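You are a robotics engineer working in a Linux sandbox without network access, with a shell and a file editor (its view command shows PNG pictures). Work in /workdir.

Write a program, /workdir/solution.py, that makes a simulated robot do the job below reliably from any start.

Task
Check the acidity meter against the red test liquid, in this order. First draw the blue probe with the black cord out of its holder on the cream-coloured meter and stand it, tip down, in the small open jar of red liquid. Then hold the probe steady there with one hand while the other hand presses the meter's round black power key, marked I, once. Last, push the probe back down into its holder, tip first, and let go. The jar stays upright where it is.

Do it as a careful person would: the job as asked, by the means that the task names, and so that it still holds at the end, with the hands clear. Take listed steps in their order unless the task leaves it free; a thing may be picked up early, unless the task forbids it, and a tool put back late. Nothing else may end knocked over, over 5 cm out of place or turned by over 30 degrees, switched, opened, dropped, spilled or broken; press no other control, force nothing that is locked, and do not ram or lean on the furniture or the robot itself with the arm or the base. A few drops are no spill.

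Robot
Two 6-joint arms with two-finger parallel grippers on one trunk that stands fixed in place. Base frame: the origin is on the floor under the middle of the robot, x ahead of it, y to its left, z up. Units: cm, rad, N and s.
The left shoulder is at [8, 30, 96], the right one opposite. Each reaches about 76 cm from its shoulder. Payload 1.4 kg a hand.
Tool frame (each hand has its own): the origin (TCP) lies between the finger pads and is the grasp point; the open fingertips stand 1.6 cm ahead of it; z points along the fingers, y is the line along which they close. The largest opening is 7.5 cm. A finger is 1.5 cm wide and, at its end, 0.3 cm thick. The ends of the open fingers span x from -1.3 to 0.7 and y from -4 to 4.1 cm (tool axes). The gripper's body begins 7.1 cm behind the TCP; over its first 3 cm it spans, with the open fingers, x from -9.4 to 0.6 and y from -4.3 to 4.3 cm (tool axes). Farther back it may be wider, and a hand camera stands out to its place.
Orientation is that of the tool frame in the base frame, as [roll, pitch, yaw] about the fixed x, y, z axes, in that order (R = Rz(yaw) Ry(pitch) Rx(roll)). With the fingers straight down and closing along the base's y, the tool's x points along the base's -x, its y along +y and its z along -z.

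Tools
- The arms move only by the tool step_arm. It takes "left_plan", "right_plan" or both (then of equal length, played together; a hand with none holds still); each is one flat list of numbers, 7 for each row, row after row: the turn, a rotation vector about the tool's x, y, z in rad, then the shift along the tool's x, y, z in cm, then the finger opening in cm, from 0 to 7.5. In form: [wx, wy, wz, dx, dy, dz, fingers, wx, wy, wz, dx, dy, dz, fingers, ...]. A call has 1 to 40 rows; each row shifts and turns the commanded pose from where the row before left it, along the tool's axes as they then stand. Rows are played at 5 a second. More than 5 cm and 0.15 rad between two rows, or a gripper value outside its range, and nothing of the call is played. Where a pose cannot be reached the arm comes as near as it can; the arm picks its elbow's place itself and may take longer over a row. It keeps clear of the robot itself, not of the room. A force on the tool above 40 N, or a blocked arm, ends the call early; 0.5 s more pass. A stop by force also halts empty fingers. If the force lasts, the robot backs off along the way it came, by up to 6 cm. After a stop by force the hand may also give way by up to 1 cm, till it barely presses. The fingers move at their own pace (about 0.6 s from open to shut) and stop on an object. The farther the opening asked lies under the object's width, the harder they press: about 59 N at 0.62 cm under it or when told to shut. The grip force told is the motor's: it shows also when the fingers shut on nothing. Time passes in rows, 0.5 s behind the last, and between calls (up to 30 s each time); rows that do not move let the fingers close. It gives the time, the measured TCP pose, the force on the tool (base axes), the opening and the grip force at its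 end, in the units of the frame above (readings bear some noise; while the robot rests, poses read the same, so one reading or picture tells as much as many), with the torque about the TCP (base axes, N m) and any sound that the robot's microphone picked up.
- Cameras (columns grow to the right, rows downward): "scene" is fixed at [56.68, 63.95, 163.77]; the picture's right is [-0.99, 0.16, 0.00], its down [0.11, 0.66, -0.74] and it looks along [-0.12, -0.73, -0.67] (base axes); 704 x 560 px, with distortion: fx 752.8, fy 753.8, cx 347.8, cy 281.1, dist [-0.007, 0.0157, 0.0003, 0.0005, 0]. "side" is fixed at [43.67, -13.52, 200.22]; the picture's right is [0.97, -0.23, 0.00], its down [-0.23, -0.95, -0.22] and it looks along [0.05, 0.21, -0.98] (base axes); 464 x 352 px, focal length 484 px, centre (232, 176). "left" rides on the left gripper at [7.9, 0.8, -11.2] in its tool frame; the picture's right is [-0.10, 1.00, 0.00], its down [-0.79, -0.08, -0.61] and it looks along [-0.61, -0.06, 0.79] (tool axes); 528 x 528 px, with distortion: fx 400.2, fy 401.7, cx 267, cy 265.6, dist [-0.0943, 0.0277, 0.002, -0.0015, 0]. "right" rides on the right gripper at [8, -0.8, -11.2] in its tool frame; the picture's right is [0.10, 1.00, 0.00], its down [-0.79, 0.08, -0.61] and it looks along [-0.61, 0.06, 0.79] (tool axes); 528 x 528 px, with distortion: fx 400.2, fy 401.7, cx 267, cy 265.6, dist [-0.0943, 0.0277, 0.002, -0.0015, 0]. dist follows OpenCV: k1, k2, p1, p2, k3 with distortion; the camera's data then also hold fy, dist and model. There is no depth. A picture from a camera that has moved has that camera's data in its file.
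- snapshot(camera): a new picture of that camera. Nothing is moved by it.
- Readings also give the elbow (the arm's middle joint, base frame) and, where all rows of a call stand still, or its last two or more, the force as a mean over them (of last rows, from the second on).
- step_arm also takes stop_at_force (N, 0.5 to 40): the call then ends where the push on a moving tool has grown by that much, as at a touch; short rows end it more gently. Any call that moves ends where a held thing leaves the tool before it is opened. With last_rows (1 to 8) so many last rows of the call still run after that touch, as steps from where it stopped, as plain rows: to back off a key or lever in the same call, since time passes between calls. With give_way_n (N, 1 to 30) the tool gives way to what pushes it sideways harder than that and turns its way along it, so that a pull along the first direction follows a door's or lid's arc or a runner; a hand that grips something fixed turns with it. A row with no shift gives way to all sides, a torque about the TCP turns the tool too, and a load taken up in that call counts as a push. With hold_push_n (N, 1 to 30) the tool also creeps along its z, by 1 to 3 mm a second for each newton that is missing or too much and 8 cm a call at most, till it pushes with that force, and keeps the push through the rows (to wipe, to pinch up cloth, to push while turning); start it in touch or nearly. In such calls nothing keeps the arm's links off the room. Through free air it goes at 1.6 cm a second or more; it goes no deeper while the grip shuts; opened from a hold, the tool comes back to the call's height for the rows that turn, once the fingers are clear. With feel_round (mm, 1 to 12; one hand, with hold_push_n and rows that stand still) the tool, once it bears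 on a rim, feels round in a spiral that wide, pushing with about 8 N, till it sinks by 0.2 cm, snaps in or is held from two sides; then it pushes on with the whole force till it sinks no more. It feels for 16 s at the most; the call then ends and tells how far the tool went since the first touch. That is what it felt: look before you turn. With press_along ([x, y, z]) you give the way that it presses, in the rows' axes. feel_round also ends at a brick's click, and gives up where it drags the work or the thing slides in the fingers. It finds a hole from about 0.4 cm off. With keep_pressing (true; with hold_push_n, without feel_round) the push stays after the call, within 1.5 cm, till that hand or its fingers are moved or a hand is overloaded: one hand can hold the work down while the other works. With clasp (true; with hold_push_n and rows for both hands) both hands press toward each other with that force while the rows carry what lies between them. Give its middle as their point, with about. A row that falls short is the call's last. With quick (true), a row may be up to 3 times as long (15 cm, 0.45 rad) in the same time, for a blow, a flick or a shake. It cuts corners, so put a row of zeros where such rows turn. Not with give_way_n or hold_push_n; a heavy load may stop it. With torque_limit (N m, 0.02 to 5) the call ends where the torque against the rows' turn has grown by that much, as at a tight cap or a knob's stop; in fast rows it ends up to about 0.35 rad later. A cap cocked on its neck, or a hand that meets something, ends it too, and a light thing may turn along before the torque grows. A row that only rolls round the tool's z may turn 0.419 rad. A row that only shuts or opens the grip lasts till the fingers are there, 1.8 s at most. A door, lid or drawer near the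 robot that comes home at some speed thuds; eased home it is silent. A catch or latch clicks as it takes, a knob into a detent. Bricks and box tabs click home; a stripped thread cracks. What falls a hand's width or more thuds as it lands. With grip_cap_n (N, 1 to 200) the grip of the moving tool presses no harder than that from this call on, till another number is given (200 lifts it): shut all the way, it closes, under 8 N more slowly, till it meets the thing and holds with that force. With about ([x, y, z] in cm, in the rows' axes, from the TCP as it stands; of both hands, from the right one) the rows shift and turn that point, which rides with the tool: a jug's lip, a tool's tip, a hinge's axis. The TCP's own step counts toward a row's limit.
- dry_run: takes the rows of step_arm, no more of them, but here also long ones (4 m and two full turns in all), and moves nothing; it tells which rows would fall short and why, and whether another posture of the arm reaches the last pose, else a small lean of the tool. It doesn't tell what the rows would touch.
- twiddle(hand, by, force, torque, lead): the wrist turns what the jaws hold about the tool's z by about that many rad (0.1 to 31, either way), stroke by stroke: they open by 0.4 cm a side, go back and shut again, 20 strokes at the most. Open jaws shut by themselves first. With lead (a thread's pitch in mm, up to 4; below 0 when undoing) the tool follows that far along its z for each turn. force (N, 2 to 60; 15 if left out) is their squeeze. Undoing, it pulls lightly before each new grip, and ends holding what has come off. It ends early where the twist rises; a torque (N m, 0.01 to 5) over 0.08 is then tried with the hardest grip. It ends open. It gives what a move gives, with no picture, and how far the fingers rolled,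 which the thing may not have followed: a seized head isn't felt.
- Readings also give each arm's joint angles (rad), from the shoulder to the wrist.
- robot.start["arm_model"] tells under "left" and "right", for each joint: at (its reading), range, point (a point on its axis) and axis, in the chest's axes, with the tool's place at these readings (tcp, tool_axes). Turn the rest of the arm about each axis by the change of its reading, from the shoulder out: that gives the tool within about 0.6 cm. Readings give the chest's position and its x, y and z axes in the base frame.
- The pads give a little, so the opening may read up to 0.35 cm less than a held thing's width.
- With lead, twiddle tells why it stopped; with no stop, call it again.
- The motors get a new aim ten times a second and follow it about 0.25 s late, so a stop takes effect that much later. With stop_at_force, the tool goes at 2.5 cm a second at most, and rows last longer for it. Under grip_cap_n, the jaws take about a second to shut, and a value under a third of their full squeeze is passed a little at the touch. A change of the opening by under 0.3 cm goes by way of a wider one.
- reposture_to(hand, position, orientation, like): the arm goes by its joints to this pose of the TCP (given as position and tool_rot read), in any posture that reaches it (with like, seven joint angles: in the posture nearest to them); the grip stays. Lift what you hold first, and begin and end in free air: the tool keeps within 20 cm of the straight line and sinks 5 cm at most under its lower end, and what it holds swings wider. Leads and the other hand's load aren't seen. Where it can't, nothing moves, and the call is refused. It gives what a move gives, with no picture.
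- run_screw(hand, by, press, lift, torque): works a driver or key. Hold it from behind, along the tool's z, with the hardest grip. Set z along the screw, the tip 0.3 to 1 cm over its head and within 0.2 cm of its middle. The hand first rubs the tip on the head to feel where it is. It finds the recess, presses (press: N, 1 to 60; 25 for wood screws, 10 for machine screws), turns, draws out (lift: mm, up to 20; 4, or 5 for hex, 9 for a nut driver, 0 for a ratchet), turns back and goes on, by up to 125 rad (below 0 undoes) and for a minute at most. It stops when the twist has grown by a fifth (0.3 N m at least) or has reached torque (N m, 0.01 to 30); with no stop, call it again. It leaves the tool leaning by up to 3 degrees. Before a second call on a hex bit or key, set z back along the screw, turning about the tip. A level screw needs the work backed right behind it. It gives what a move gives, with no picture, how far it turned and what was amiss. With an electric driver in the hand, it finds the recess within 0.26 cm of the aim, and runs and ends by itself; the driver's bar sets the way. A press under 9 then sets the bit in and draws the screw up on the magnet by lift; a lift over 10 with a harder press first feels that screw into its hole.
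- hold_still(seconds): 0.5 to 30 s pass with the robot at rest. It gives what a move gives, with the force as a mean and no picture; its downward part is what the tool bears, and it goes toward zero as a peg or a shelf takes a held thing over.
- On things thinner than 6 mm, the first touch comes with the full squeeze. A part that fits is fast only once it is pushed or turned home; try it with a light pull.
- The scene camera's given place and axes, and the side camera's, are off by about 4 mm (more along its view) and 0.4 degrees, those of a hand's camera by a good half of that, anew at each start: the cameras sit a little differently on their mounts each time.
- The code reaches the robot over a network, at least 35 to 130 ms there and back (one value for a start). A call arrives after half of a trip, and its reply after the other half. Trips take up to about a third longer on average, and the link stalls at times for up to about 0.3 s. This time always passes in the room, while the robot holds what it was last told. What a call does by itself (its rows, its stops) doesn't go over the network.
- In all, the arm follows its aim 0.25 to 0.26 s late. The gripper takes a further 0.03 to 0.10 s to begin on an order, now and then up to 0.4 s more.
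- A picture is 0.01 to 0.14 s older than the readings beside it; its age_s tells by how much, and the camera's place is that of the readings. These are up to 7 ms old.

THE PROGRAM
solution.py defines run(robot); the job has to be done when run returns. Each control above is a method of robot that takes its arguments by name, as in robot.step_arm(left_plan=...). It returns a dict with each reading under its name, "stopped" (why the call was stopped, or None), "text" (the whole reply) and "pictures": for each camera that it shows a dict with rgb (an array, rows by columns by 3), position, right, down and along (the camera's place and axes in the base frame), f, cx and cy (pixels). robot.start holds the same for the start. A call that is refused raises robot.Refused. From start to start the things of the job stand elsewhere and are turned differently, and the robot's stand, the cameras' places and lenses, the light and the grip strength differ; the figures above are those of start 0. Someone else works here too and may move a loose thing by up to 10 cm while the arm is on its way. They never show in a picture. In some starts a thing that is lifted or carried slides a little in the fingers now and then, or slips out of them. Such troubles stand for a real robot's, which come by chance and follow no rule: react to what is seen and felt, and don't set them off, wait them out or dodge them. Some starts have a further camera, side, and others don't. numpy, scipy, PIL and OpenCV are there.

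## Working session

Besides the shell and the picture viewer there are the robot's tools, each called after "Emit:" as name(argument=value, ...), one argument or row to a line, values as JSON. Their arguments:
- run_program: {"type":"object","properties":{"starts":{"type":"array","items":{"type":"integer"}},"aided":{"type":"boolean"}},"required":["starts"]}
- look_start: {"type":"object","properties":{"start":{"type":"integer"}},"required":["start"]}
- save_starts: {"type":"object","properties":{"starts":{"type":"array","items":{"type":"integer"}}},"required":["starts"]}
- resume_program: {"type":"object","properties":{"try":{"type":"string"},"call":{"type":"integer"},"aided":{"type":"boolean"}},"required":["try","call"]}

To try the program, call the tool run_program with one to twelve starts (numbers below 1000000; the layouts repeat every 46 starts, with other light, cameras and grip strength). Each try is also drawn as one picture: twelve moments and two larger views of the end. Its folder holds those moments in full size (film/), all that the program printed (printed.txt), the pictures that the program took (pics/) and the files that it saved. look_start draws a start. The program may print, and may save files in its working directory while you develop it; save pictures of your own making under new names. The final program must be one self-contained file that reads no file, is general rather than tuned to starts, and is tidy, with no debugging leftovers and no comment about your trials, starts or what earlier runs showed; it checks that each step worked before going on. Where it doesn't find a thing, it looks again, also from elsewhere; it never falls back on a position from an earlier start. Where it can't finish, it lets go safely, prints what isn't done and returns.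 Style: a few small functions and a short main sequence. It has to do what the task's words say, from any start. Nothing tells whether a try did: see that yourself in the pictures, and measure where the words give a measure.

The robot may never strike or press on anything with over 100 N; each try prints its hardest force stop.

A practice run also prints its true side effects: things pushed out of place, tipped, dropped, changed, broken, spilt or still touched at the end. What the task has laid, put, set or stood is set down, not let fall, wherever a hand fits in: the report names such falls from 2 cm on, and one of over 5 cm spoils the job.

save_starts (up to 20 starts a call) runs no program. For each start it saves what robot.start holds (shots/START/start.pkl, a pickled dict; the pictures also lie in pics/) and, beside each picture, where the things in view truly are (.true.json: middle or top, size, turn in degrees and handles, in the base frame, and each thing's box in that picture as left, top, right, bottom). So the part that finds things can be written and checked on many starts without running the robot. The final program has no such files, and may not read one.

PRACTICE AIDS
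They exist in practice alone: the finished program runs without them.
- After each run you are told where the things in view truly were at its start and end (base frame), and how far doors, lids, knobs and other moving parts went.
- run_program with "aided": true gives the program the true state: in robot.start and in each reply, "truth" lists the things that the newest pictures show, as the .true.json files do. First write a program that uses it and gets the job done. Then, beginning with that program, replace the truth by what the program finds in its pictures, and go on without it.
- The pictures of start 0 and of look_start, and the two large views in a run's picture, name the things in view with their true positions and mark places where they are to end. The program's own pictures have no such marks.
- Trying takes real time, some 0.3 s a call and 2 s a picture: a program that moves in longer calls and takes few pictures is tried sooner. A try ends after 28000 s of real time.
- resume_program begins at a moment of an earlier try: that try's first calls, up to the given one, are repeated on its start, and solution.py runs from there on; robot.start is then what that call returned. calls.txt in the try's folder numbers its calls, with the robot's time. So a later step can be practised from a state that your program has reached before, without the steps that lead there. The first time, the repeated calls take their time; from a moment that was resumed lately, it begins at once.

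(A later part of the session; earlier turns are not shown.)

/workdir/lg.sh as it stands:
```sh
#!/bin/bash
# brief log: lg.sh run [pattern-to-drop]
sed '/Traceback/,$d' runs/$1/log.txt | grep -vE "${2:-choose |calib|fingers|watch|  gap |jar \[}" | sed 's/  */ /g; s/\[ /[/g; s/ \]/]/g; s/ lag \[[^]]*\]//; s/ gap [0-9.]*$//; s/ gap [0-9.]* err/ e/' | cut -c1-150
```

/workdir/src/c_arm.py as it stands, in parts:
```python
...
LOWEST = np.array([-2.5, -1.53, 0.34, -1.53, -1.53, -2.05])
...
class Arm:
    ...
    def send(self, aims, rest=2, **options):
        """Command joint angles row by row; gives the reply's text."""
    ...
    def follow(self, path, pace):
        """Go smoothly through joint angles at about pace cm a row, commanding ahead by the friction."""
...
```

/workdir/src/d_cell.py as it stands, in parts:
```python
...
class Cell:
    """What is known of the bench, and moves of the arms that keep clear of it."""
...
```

```bash
cd /workdir
cat > exp_elbow.py <<'E'

def run(robot):
    np.set_printoptions(precision=3, suppress=True, linewidth=200)
    cell = Cell(robot)
    LOWEST[2] = 0.25
    last = {}
    step0 = robot.step_arm
    class P:
        def __getattr__(s, k): return getattr(robot, k)
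        def step_arm(s, **kw):
            r = step0(**kw); last.update(r); return r
    for arm in (cell.left, cell.right):
        arm.robot = P()
        arm.follow([arm.home], 4)
        q = np.array([0.1 * arm.side, 0.75, 0.8, 0.0, 0.0, 0.0])
        arm.follow([q], 4)
        out = []
        try:
            for e in (0.6, 0.5, 0.45, 0.41, 0.38, 0.36, 0.34, 0.32):
                q = np.array([0.1 * arm.side, 0.75 + (0.8 - e) / 2, e, (0.8 - e) / 2, 0.0, 0.0])
                res = []
                for d in (0, 0.02, -0.02):
                    arm.send([q + d * np.eye(6)[1]], rest=3)
                    j = np.array(last[arm.name + '_joint angles'])
                    res.append((j[3], j[1] - arm.aim[1] + (j[3] - arm.aim[2]) / 2))
                out.append(f"{e}: " + ' '.join(f'{a:.2f}' for a, b in res) + f' s{max(abs(b) for a, b in res):.3f}')
        except Trouble as t:
            out.append(str(t)[:60])
        print(arm.name, ' | '.join(out))
E
cat src/a_head.py src/b_vision.py src/c_arm.py src/d_cell.py exp_elbow.py > solution.py
```

```text
(no output)
```

Emit:
run_program(
  starts=[114,115,3,99],
)

```text
start 114: the program ran to its end; ended at 91 s after 52 calls; force stops 0; side effects: green lead is still touched; picture: runs/028_start114/film.png
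truly, at the start (base frame, cm): meter probe middle [73.5, -2.4, 98.5], turned -90.0 degrees; red buffer jar middle [44.3, 5.5, 93.7], turned 125.0 degrees; meter power key middle [69.5, -7.5, 93.4], slid to -0.0 (shut 0.0, open 0.2); probe holder top [73.5, -2.4, 90.9], turned -90.0 degrees; red screw cap middle [47.0, 19.0, 90.7], turned -90.0 degrees; yellow buffer jar middle [52.0, 40.0, 93.7], turned -90.0 degrees; yellow screw cap middle [52.0, 40.0, 97.1], turned -90.0 degrees; sample jar middle [50.0, 50.0, 93.7], turned -90.0 degrees; white screw cap middle [50.0, 50.0, 97.1], turned -90.0 degrees; tube clamp lever middle [42.4, -58.5, 101.0], turned to -0.0 degrees (shut 0.0, open 70.0); current knob middle [64.1, -33.0, 93.6], turned to 0.0 degrees (shut 0.0, open 270.0); thumb nut middle [64.5, 30.0, 93.3], turned -90.0 degrees; thumb nut middle [64.5, 22.0, 93.3], turned -90.0 degrees; supply power switch middle [64.8, -23.8, 93.5], turned to -12.0 degrees (shut -12.0, open 12.0); stained titanium electrode middle [66.6, 26.0, 92.2], turned -90.0 degrees; spare cell block middle [68.5, 26.0, 91.9], turned -90.0 degrees
truly, at the end (base frame, cm): meter probe middle [73.5, -2.4, 98.5], turned -90.0 degrees; red buffer jar middle [44.3, 5.5, 93.7], turned 125.0 degrees; meter power key middle [69.5, -7.5, 93.4], slid to -0.0 (shut 0.0, open 0.2); probe holder top [73.5, -2.4, 90.9], turned -90.0 degrees; yellow banana plug middle [69.5, -34.0, 102.5], turned -90.0 degrees; green banana plug middle [67.7, -30.2, 102.5], turned -90.0 degrees; green test lead middle [58.8, -46.9, 109.3]; current supply middle [73.6, -29.0, 95.8], turned -90.0 degrees; thumb nut middle [72.5, 30.0, 93.3], turned -90.0 degrees; current knob middle [64.1, -33.0, 93.6],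 turned to 0.0 degrees (shut 0.0, open 270.0); pump cord middle [85.9, -57.7, 104.3]; electrolyte stock bottle middle [91.0, 40.0, 97.2], turned -175.0 degrees; thumb nut middle [64.5, 30.0, 93.3], turned -90.0 degrees; red rubber gasket middle [78.0, 38.5, 90.1], turned -90.0 degrees; cell window frame middle [68.5, 26.0, 92.4], turned -90.0 degrees; thumb nut middle [72.5, 22.0, 93.3], turned -90.0 degrees
truly, parts that move: meter power key slides from 0 (shut) to 2 (open) mm: -0 at the start, -0 to -0 on the way, -0 at the end; tube clamp lever turns from 0 (shut) to 70 (open) degrees: -0 at the start, -0 to -0 on the way, -0 at the end; current knob turns from 0 (shut) to 270 (open) degrees: 0 at the start, 0 to 0 on the way, 0 at the end; supply power switch turns from -12 (shut) to 12 (open) degrees: -12 at the start, -12 to -12 on the way, -12 at the end; bench scale tare button slides from 0 (shut) to 2 (open) mm: -0 at the start, -0 to -0 on the way, -0 at the end
left 0.6: 0.61 0.61 0.62 s0.023 | 0.5: 0.52 0.51 0.51 s0.019 | 0.45: 0.47 0.47 0.41 s0.014 | 0.41: 0.39 0.38 0.37 s0.016 | 0.38: 0.33 0.30 0.29 s0.016 | 0.36: 0.33 0.34 0.38 s0.016 | 0.34: 0.40 0.35 0.23 s0.019 | 0.32: 0.31 0.34 0.27 s0.006
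right 0.6: 0.65 0.63 0.62 s0.023 | 0.5: 0.55 0.51 0.54 s0.021 | 0.45: 0.53 0.52 0.49 s0.010 | 0.41: 0.48 0.50 0.44 s0.009 | 0.38: 0.41 0.43 0.43 s0.022 | 0.36: 0.42 0.39 0.39 s0.014 | 0.34: 0.38 0.38 0.33 s0.009 | 0.32: 0.37 0.28 0.36 s0.018

start 115: the program ran to its end; ended at 90 s after 52 calls; force stops 0; side effects: none; picture: runs/028_start115/film.png
truly, at the start (base frame, cm): meter probe middle [73.5, -7.4, 98.5], turned -90.0 degrees; red buffer jar middle [44.2, 5.1, 93.7], turned -156.0 degrees; meter power key middle [69.5, -12.5, 93.4], slid to -0.0 (shut 0.0, open 0.2); probe holder top [73.5, -7.4, 90.9], turned -90.0 degrees; yellow buffer jar middle [52.0, 35.0, 93.7], turned -90.0 degrees; red screw cap middle [47.0, 14.0, 90.7], turned -90.0 degrees; yellow screw cap middle [52.0, 35.0, 97.1], turned -90.0 degrees; sample jar middle [50.0, 45.0, 93.7], turned -90.0 degrees; white screw cap middle [50.0, 45.0, 97.1], turned -90.0 degrees; supply power switch middle [64.8, -28.8, 93.5], turned to -12.0 degrees (shut -12.0, open 12.0); thumb nut middle [64.5, 25.0, 93.3], turned -90.0 degrees; current knob middle [64.1, -38.0, 93.6], turned to 0.0 degrees (shut 0.0, open 270.0); output key middle [65.0, -32.4, 93.6], slid to -0.0 (shut 0.0, open 0.2); thumb nut middle [64.5, 17.0, 93.3], turned -90.0 degrees; counter zero key middle [65.0, -39.2, 98.3], slid to -0.0 (shut 0.0, open 0.2); bench scale tare button middle [66.1, 42.6, 91.9], slid to -0.0 (shut 0.0, open 0.2)
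truly, at the end (base frame, cm): meter probe middle [73.5, -7.4, 98.5], turned -90.0 degrees; red buffer jar middle [44.2, 5.1, 93.7], turned -156.0 degrees; meter power key middle [69.5, -12.5, 93.4], slid to -0.0 (shut 0.0, open 0.2); probe holder top [73.5, -7.4, 90.9], turned -90.0 degrees; yellow banana plug middle [69.5, -39.0, 102.5], turned -90.0 degrees; green banana plug middle [67.7, -35.2, 102.5], turned -90.0 degrees; blue bottle cap middle [91.0, 35.0, 104.0], turned -175.0 degrees; current supply middle [73.6, -34.0, 95.8], turned -90.0 degrees; counter zero key middle [65.0, -39.2, 98.3], slid to -0.0 (shut 0.0, open 0.2); green test lead middle [58.6, -51.7, 109.5]; output key middle [65.0, -32.4, 93.6], slid to -0.0 (shut 0.0, open 0.2); current knob middle [64.1, -38.0, 93.6], turned to 0.0 degrees (shut 0.0, open 270.0); electrolyte stock bottle middle [91.0, 35.0, 97.2], turned -175.0 degrees; supply power switch middle [64.8, -28.8, 93.5], turned to -12.0 degrees (shut -12.0, open 12.0); thumb nut middle [72.5, 25.0, 93.3], turned -90.0 degrees; measuring cylinder middle [95.0, 46.0, 102.5], turned -90.0 degrees
truly, parts that move: meter power key slides from 0 (shut) to 2 (open) mm: -0 at the start, -0 to -0 on the way, -0 at the end; supply power switch turns from -12 (shut) to 12 (open) degrees: -12 at the start, -12 to -12 on the way, -12 at the end; current knob turns from 0 (shut) to 270 (open) degrees: 0 at the start, 0 to 0 on the way, 0 at the end; output key slides from 0 (shut) to 2 (open) mm: -0 at the start, -0 to -0 on the way, -0 at the end; counter zero key slides from 0 (shut) to 2 (open) mm: -0 at the start, -0 to -0 on the way, -0 at the end; bench scale tare button slides from 0 (shut) to 2 (open) mm: -0 at the start, -0 to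 -0 on the way, -0 at the end; calibration key slides from 0 (shut) to 2 (open) mm: -0 at the start, -0 to -0 on the way, -0 at the end
left 0.6: 0.63 0.60 0.61 s0.019 | 0.5: 0.50 0.49 0.49 s0.021 | 0.45: 0.44 0.40 0.41 s0.024 | 0.41: 0.37 0.38 0.42 s0.013 | 0.38: 0.38 0.38 0.35 s0.012 | 0.36: 0.35 0.39 0.36 s0.019 | 0.34: 0.34 0.35 0.31 s0.012 | 0.32: 0.32 0.36 0.32 s0.018
right 0.6: 0.60 0.59 0.59 s0.025 | 0.5: 0.51 0.48 0.47 s0.016 | 0.45: 0.44 0.46 0.43 s0.013 | 0.41: 0.41 0.41 0.41 s0.010 | 0.38: 0.39 0.38 0.42 s0.022 | 0.36: 0.36 0.33 0.33 s0.017 | 0.34: 0.30 0.38 0.31 s0.011 | 0.32: 0.28 0.27 0.26 s0.023

start 3: the program ran to its end; ended at 91 s after 52 calls; force stops 0; side effects: none; picture: runs/028_start3/film.png
truly, at the start (base frame, cm): meter probe middle [78.5, -2.4, 98.5], turned -90.0 degrees; red buffer jar middle [44.4, 5.5, 93.7], turned -151.0 degrees; meter power key middle [74.5, -7.5, 93.4], slid to -0.0 (shut 0.0, open 0.2); probe holder top [78.5, -2.4, 90.9], turned -90.0 degrees; red screw cap middle [52.0, 19.0, 90.7], turned -90.0 degrees; yellow buffer jar middle [57.0, 40.0, 93.7], turned -90.0 degrees; yellow screw cap middle [57.0, 40.0, 97.1], turned -90.0 degrees; sample jar middle [55.0, 50.0, 93.7], turned -90.0 degrees; white screw cap middle [55.0, 50.0, 97.1], turned -90.0 degrees; current knob middle [69.1, -33.0, 93.6], turned to 0.0 degrees (shut 0.0, open 270.0); thumb nut middle [69.5, 30.0, 93.3], turned -90.0 degrees; thumb nut middle [69.5, 22.0, 93.3], turned -90.0 degrees; output key middle [70.0, -27.4, 93.6], slid to -0.0 (shut 0.0, open 0.2); supply power switch middle [69.8, -23.8, 93.5], turned to -12.0 degrees (shut -12.0, open 12.0); counter zero key middle [70.0, -34.2, 98.3], slid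 to -0.0 (shut 0.0, open 0.2); stained titanium electrode middle [71.6, 26.0, 92.2], turned -90.0 degrees
truly, at the end (base frame, cm): meter probe middle [78.5, -2.4, 98.5], turned -90.0 degrees; red buffer jar middle [44.4, 5.5, 93.7], turned -151.0 degrees; meter power key middle [74.5, -7.5, 93.4], slid to -0.0 (shut 0.0, open 0.2); probe holder top [78.5, -2.4, 90.9], turned -90.0 degrees; yellow banana plug middle [74.5, -34.0, 102.5], turned -90.0 degrees; green banana plug middle [72.7, -30.2, 102.5], turned -90.0 degrees; green test lead middle [63.6, -46.7, 109.5]; counter zero key middle [70.0, -34.2, 98.3], slid to -0.0 (shut 0.0, open 0.2); thumb nut middle [77.5, 30.0, 93.3], turned -90.0 degrees; blue bottle cap middle [96.0, 40.0, 104.0], turned -175.0 degrees; thumb nut middle [69.5, 30.0, 93.3], turned -90.0 degrees; current supply middle [78.6, -29.0, 95.8], turned -90.0 degrees; cell window frame middle [73.5, 26.0, 92.4], turned -90.0 degrees; salt-crusted titanium electrode middle [72.7, 38.8, 90.0], turned -98.0 degrees; stained titanium electrode middle [71.6, 26.0, 92.2], turned -90.0 degrees; red rubber gasket middle [83.0, 38.5, 90.1], turned -90.0 degrees
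truly, parts that move: meter power key slides from 0 (shut) to 2 (open) mm: -0 at the start, -0 to -0 on the way, -0 at the end; current knob turns from 0 (shut) to 270 (open) degrees: 0 at the start, 0 to 0 on the way, 0 at the end; output key slides from 0 (shut) to 2 (open) mm: -0 at the start, -0 to -0 on the way, -0 at the end; supply power switch turns from -12 (shut) to 12 (open) degrees: -12 at the start, -12 to -12 on the way, -12 at the end; counter zero key slides from 0 (shut) to 2 (open) mm: -0 at the start, -0 to -0 on the way, -0 at the end; bench scale tare button slides from 0 (shut) to 2 (open) mm: -0 at the start, -0 to -0 on the way, -0 at the end
left 0.6: 0.64 0.62 0.62 s0.019 | 0.5: 0.55 0.52 0.49 s0.016 | 0.45: 0.50 0.45 0.42 s0.012 | 0.41: 0.41 0.40 0.40 s0.015 | 0.38: 0.39 0.43 0.39 s0.016 | 0.36: 0.39 0.40 0.38 s0.026 | 0.34: 0.39 0.40 0.39 s0.033 | 0.32: 0.38 0.39 0.39 s0.033
right 0.6: 0.60 0.60 0.58 s0.017 | 0.5: 0.51 0.52 0.50 s0.015 | 0.45: 0.44 0.47 0.43 s0.007 | 0.41: 0.36 0.37 0.41 s0.023 | 0.38: 0.32 0.35 0.30 s0.007 | 0.36: 0.30 0.35 0.37 s0.013 | 0.34: 0.35 0.32 0.34 s0.016 | 0.32: 0.38 0.34 0.37 s0.018

start 99: the program ran to its end; ended at 91 s after 52 calls; force stops 0; side effects: none; picture: runs/028_start99/film.png
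truly, at the start (base frame, cm): meter probe middle [78.5, -2.4, 98.5], turned -90.0 degrees; red buffer jar middle [49.3, 6.2, 93.7], turned 41.0 degrees; meter power key middle [74.5, -7.5, 93.4], slid to -0.0 (shut 0.0, open 0.2); probe holder top [78.5, -2.4, 90.9], turned -90.0 degrees; red screw cap middle [52.0, 19.0, 90.7], turned -90.0 degrees; yellow buffer jar middle [57.0, 40.0, 93.7], turned -90.0 degrees; yellow screw cap middle [57.0, 40.0, 97.1], turned -90.0 degrees; sample jar middle [55.0, 50.0, 93.7], turned -90.0 degrees; white screw cap middle [55.0, 50.0, 97.1], turned -90.0 degrees; current knob middle [69.1, -33.0, 93.6], turned to 0.0 degrees (shut 0.0, open 270.0); thumb nut middle [69.5, 30.0, 93.3], turned -90.0 degrees; output key middle [70.0, -27.4, 93.6], slid to -0.0 (shut 0.0, open 0.2); supply power switch middle [69.8, -23.8, 93.5], turned to -12.0 degrees (shut -12.0, open 12.0); thumb nut middle [69.5, 22.0, 93.3], turned -90.0 degrees; counter zero key middle [70.0, -34.2, 98.3], slid to -0.0 (shut 0.0, open 0.2); green test lead middle [63.6, -46.7, 109.5]
truly, at the end (base frame, cm): meter probe middle [78.5, -2.4, 98.5], turned -90.0 degrees; red buffer jar middle [49.3, 6.2, 93.7], turned 41.0 degrees; meter power key middle [74.5, -7.5, 93.4], slid to -0.0 (shut 0.0, open 0.2); probe holder top [78.5, -2.4, 90.9], turned -90.0 degrees; green banana plug middle [72.7, -30.2, 102.5], turned -90.0 degrees; green test lead middle [63.6, -46.7, 109.5]; current supply middle [78.6, -29.0, 95.8], turned -90.0 degrees; current knob middle [69.1, -33.0, 93.6], turned to 0.0 degrees (shut 0.0, open 270.0); output key middle [70.0, -27.4, 93.6], slid to -0.0 (shut 0.0, open 0.2); supply power switch middle [69.8, -23.8, 93.5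], turned to -12.0 degrees (shut -12.0, open 12.0); yellow test lead middle [69.0, -62.7, 108.7]; pump cord middle [90.9, -57.7, 104.3]; blue bottle cap middle [96.0, 40.0, 104.0], turned -175.0 degrees; thumb nut middle [77.5, 30.0, 93.3], turned -90.0 degrees; thumb nut middle [69.5, 30.0, 93.3], turned -90.0 degrees; yellow screw cap middle [57.0, 40.0, 97.1], turned -90.0 degrees
truly, parts that move: meter power key slides from 0 (shut) to 2 (open) mm: -0 at the start, -0 to -0 on the way, -0 at the end; current knob turns from 0 (shut) to 270 (open) degrees: 0 at the start, 0 to 0 on the way, 0 at the end; output key slides from 0 (shut) to 2 (open) mm: -0 at the start, -0 to -0 on the way, -0 at the end; supply power switch turns from -12 (shut) to 12 (open) degrees: -12 at the start, -12 to -12 on the way, -12 at the end; counter zero key slides from 0 (shut) to 2 (open) mm: -0 at the start, -0 to -0 on the way, -0 at the end; bench scale tare button slides from 0 (shut) to 2 (open) mm: -0 at the start, -0 to -0 on the way, -0 at the end
left 0.6: 0.58 0.59 0.58 s0.020 | 0.5: 0.48 0.45 0.47 s0.023 | 0.45: 0.46 0.44 0.41 s0.014 | 0.41: 0.38 0.40 0.41 s0.011 | 0.38: 0.39 0.36 0.40 s0.012 | 0.36: 0.35 0.34 0.29 s0.021 | 0.34: 0.27 0.25 0.27 s0.031 | 0.32: 0.31 0.33 0.32 s0.022
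right 0.6: 0.62 0.59 0.59 s0.022 | 0.5: 0.52 0.51 0.48 s0.011 | 0.45: 0.45 0.45 0.40 s0.012 | 0.41: 0.39 0.38 0.35 s0.011 | 0.38: 0.38 0.35 0.28 s0.019 | 0.36: 0.35 0.27 0.34 s0.031 | 0.34: 0.29 0.35 0.23 s0.013 | 0.32: 0.28 0.34 0.27 s0.019
```

```bash
cd /workdir; ./lg.sh 027_start103 "calib|fingers|choose|steer|ink|  gap" | sed -n '/change_hands/,$p' | head -48; ls runs/027_start103/pics | grep png | sed -n '1,8p'; grep -c snapshot runs/027_start103/calls.txt;  ls runs/027_start103/pics | grep -c png
```

```text
 53 124 change_hands right left
 53 124 let_go right
 55 132 follow r [-19.94 1.11 13.5] [27. 8. -0.] e [-0.02 0.08 -0.13]
 58 132 TROUBLE find_jar the jar is not to be seen [0. 0. 0.03]
 58 132 probe [0.17 0.01 8.62] tip [-0.19 -0.33 1.13] tilt 3.8 [0. 0.08 0.] TRUE [-13.6 4.4 7.9] tilt 0
 58 132 probe [-13.61 4.44 7.89] tip [-13.6 4.44 0.39] tilt 0.1 [0.5 0.58 0.77] TRUE [-13.6 4.4 7.9] tilt 0
 58 132 watch right
 60 141 follow r [-22.84 -3.71 17.34] [37. 46. -2.] e [0.03 -0.03 -0.1]
 63 141 TROUBLE find_jar the jar is not to be seen [0. 0.11 0.]
 63 141 probe [0.18 0.06 8.59] tip [-0.11 -0.2 1.1] tilt 3.0 [0. 0.08 0.] TRUE [-13.6 4.4 7.9] tilt 0
 63 141 probe [-13.55 4.48 7.97] tip [-13.4 4.45 0.47] tilt 1.1 [0.56 0.58 0.1] TRUE [-13.6 4.4 7.9] tilt 0
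 63 141 take left
 65 150 follow l [-18.77 8.11 13.5] [-35. 7. 1.] e [-0.02 0.02 -0.04]
 68 150 jar [-13.48 4.39] [0. 0.42 0.53] TRUE [-13.4 4.5 3.7] tilt 0
 68 150 probe [0.01 0.05 8.44] tip [0.09 0.2 0.94] tilt 1.3 [0.15 0. 0.] TRUE [-13.6 4.4 7.9] tilt 0
 68 150 probe [-13.45 4.51 7.81] tip [-12.98 4.8 0.33] tilt 4.2 [0.1 0.5 0.] TRUE [-13.6 4.4 7.9] tilt 0
 68 150 TROUBLE take the probe is not to be seen 
 68 150 clear_hands
 69 156 follow r [-49.46 -32.22 24.84] [-17. 59. 3.] e [-0.01 0.08 -0.03]
 70 164 follow l [-49.79 47.61 24.89] [19. 59. 4.] e [-0.01 -0.05 0.34]
 71 164 jar [-13.47 4.46] [0.69] TRUE [-13.4 4.5 3.7] tilt 0
000_left.png
000_right.png
000_scene.png
000_side.png
005_scene.png
006_scene.png
009_scene.png
010_left.png
35
39
```

```bash
cd /workdir; ls runs/027_start103/pics | grep png | tail -9; cat mont.py | head -20; python - <<'E'
import cv2,glob,numpy as np
fs=sorted(glob.glob('/workdir/runs/027_start103/pics/*.png'))
fs=fs[-4:-1]
print(fs)
ims=[cv2.resize(cv2.imread(f),(int(528*cv2.imread(f).shape[1]/cv2.imread(f).shape[0]),528)) for f in fs]
cv2.imwrite('/workdir/m.png',np.hstack(ims))
E
```

```text
073_right.png
074_left.png
078_scene.png
079_right.png
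080_left.png
084_scene.png
085_left.png
086_right.png
090_scene.png
import sys,cv2,numpy as np
def mont(files,out,cols,scale=1.0,labels=None):
    ims=[cv2.imread(f) if isinstance(f,str) else f for f in files]
    h=max(i.shape[0] for i in ims);w=max(i.shape[1] for i in ims)
    rows=(len(ims)+cols-1)//cols
    M=np.zeros((rows*h,cols*w,3),np.uint8)
    for k,i in enumerate(ims):
        i=i.copy()
        if labels: cv2.putText(i,str(labels[k]),(4,18),0,0.6,(0,255,255),2)
        M[k//cols*h:k//cols*h+i.shape[0],k%cols*w:k%cols*w+i.shape[1]]=i
    if scale!=1: M=cv2.resize(M,None,fx=scale,fy=scale,interpolation=cv2.INTER_AREA if scale<1 else cv2.INTER_CUBIC)
    cv2.imwrite(out,M)
if __name__=='__main__':
    mont(sys.argv[4:],sys.argv[1],int(sys.argv[2]),float(sys.argv[3]),[f.split('/')[-1] for f in sys.argv[4:]])
['/workdir/runs/027_start103/pics/084_scene.png', '/workdir/runs/027_start103/pics/085_left.png', '/workdir/runs/027_start103/pics/086_right.png']
```

View /workdir/m.png

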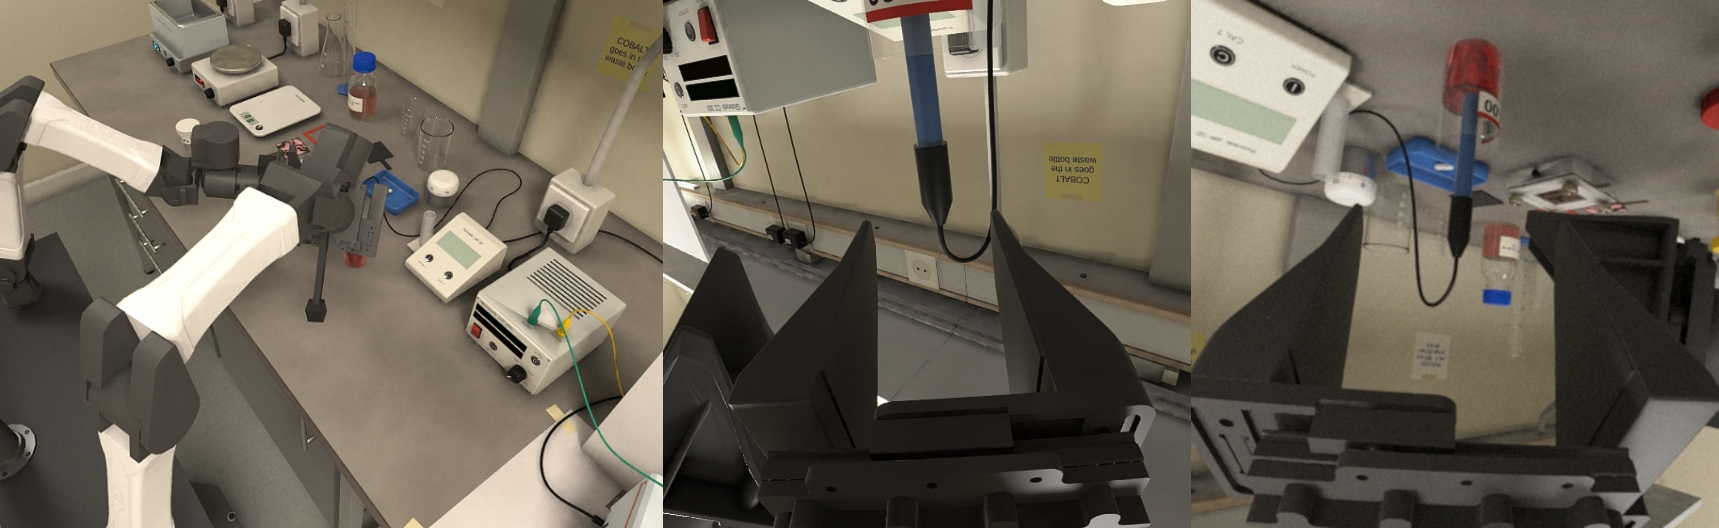

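```bash
cd /workdir; for r in runs/02[67]*; do echo -n "$(basename $r): "; awk '/hover/{f=1} /press right/{f=0} /put_back/{f=0} f&&/calib/{printf "%s ", $5}' $r/log.txt; echo -n " | watcher at holder: "; awk '/stand_in_holder/{f=1} f&&/calib/{printf "%s%s ", substr($4,1,1), $5} f&&/ held /{printf "/ "}' $r/log.txt; echo; done | tr -d '[]' | cut -c1-150
```

```text
026_start10: 0.65 0.71  | watcher at holder: r0.97 r0.97 r0.98 r0.98 r0.98 
026_start12: 0.75 0.75  | watcher at holder: r0.99 r0.96 r0.97 r0.95 r0.89 
026_start14: 0.75  | watcher at holder: r1. r0.99 r0.99 r0.99 
026_start17: 0.7 0.69  | watcher at holder: r0.99 r0.99 r0.99 r0.99 r0.99 
026_start28:  | watcher at holder: r0.99 r0.99 r0.98 r0.99 
026_start3: 0.66 0.67  | watcher at holder: l0.91 l0.9 l0.89 l0.9 
026_start4: 0.75 0.72  | watcher at holder: l0.91 l0.9 l0.89 l0.83 
026_start9: 0.68 0.71  | watcher at holder: l0.91 l0.91 l0.91 l0.84 
027_start103:  | watcher at holder: 
027_start105: 0.68 0.71  | watcher at holder: r0.99 / r0.99 / r0.99 / r0.99 / 
027_start107: 0.72 0.75  | watcher at holder: r0.94 / r0.95 / r0.96 / r0.93 / 
027_start108: 0.71 0.72  | watcher at holder: r0.93 / r0.94 / r0.92 / r0.99 / r0.99 / r0.99 / r0.98 / 
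027_start110: 0.66  | watcher at holder: r0.99 / r0.99 / r1. / r1. / r0.99 / 
027_start111: 0.72 0.75  | watcher at holder: r0.99 / r0.99 / r0.99 / r0.99 / 
027_start112: 0.66 0.7  | watcher at holder: r1. / r0.99 / r0.99 / r0.99 / r0.99 / r0.99 / r0.99 / r0.97 / r0.96 / 
027_start113: 0.75 0.68  | watcher at holder: r0.98 / r0.98 / r0.98 / r0.97 / 
027_start114: 0.71 0.71  | watcher at holder: r0.98 / r0.97 / r0.99 / r0.97 / r0.98 / r0.98 / r0.97 / r0.96 / 
027_start115: 0.74 0.72  | watcher at holder: r0.99 / r0.99 / r0.99 / r0.99 / 
027_start116: 0.76 0.76  | watcher at holder: r0.95 / r0.96 / r0.95 / r0.95 / 
027_start99: 0.69 0.64  | watcher at holder: l0.87 / l0.89 / l0.87 / l0.87 / l0.86 / l0.73 / 
```

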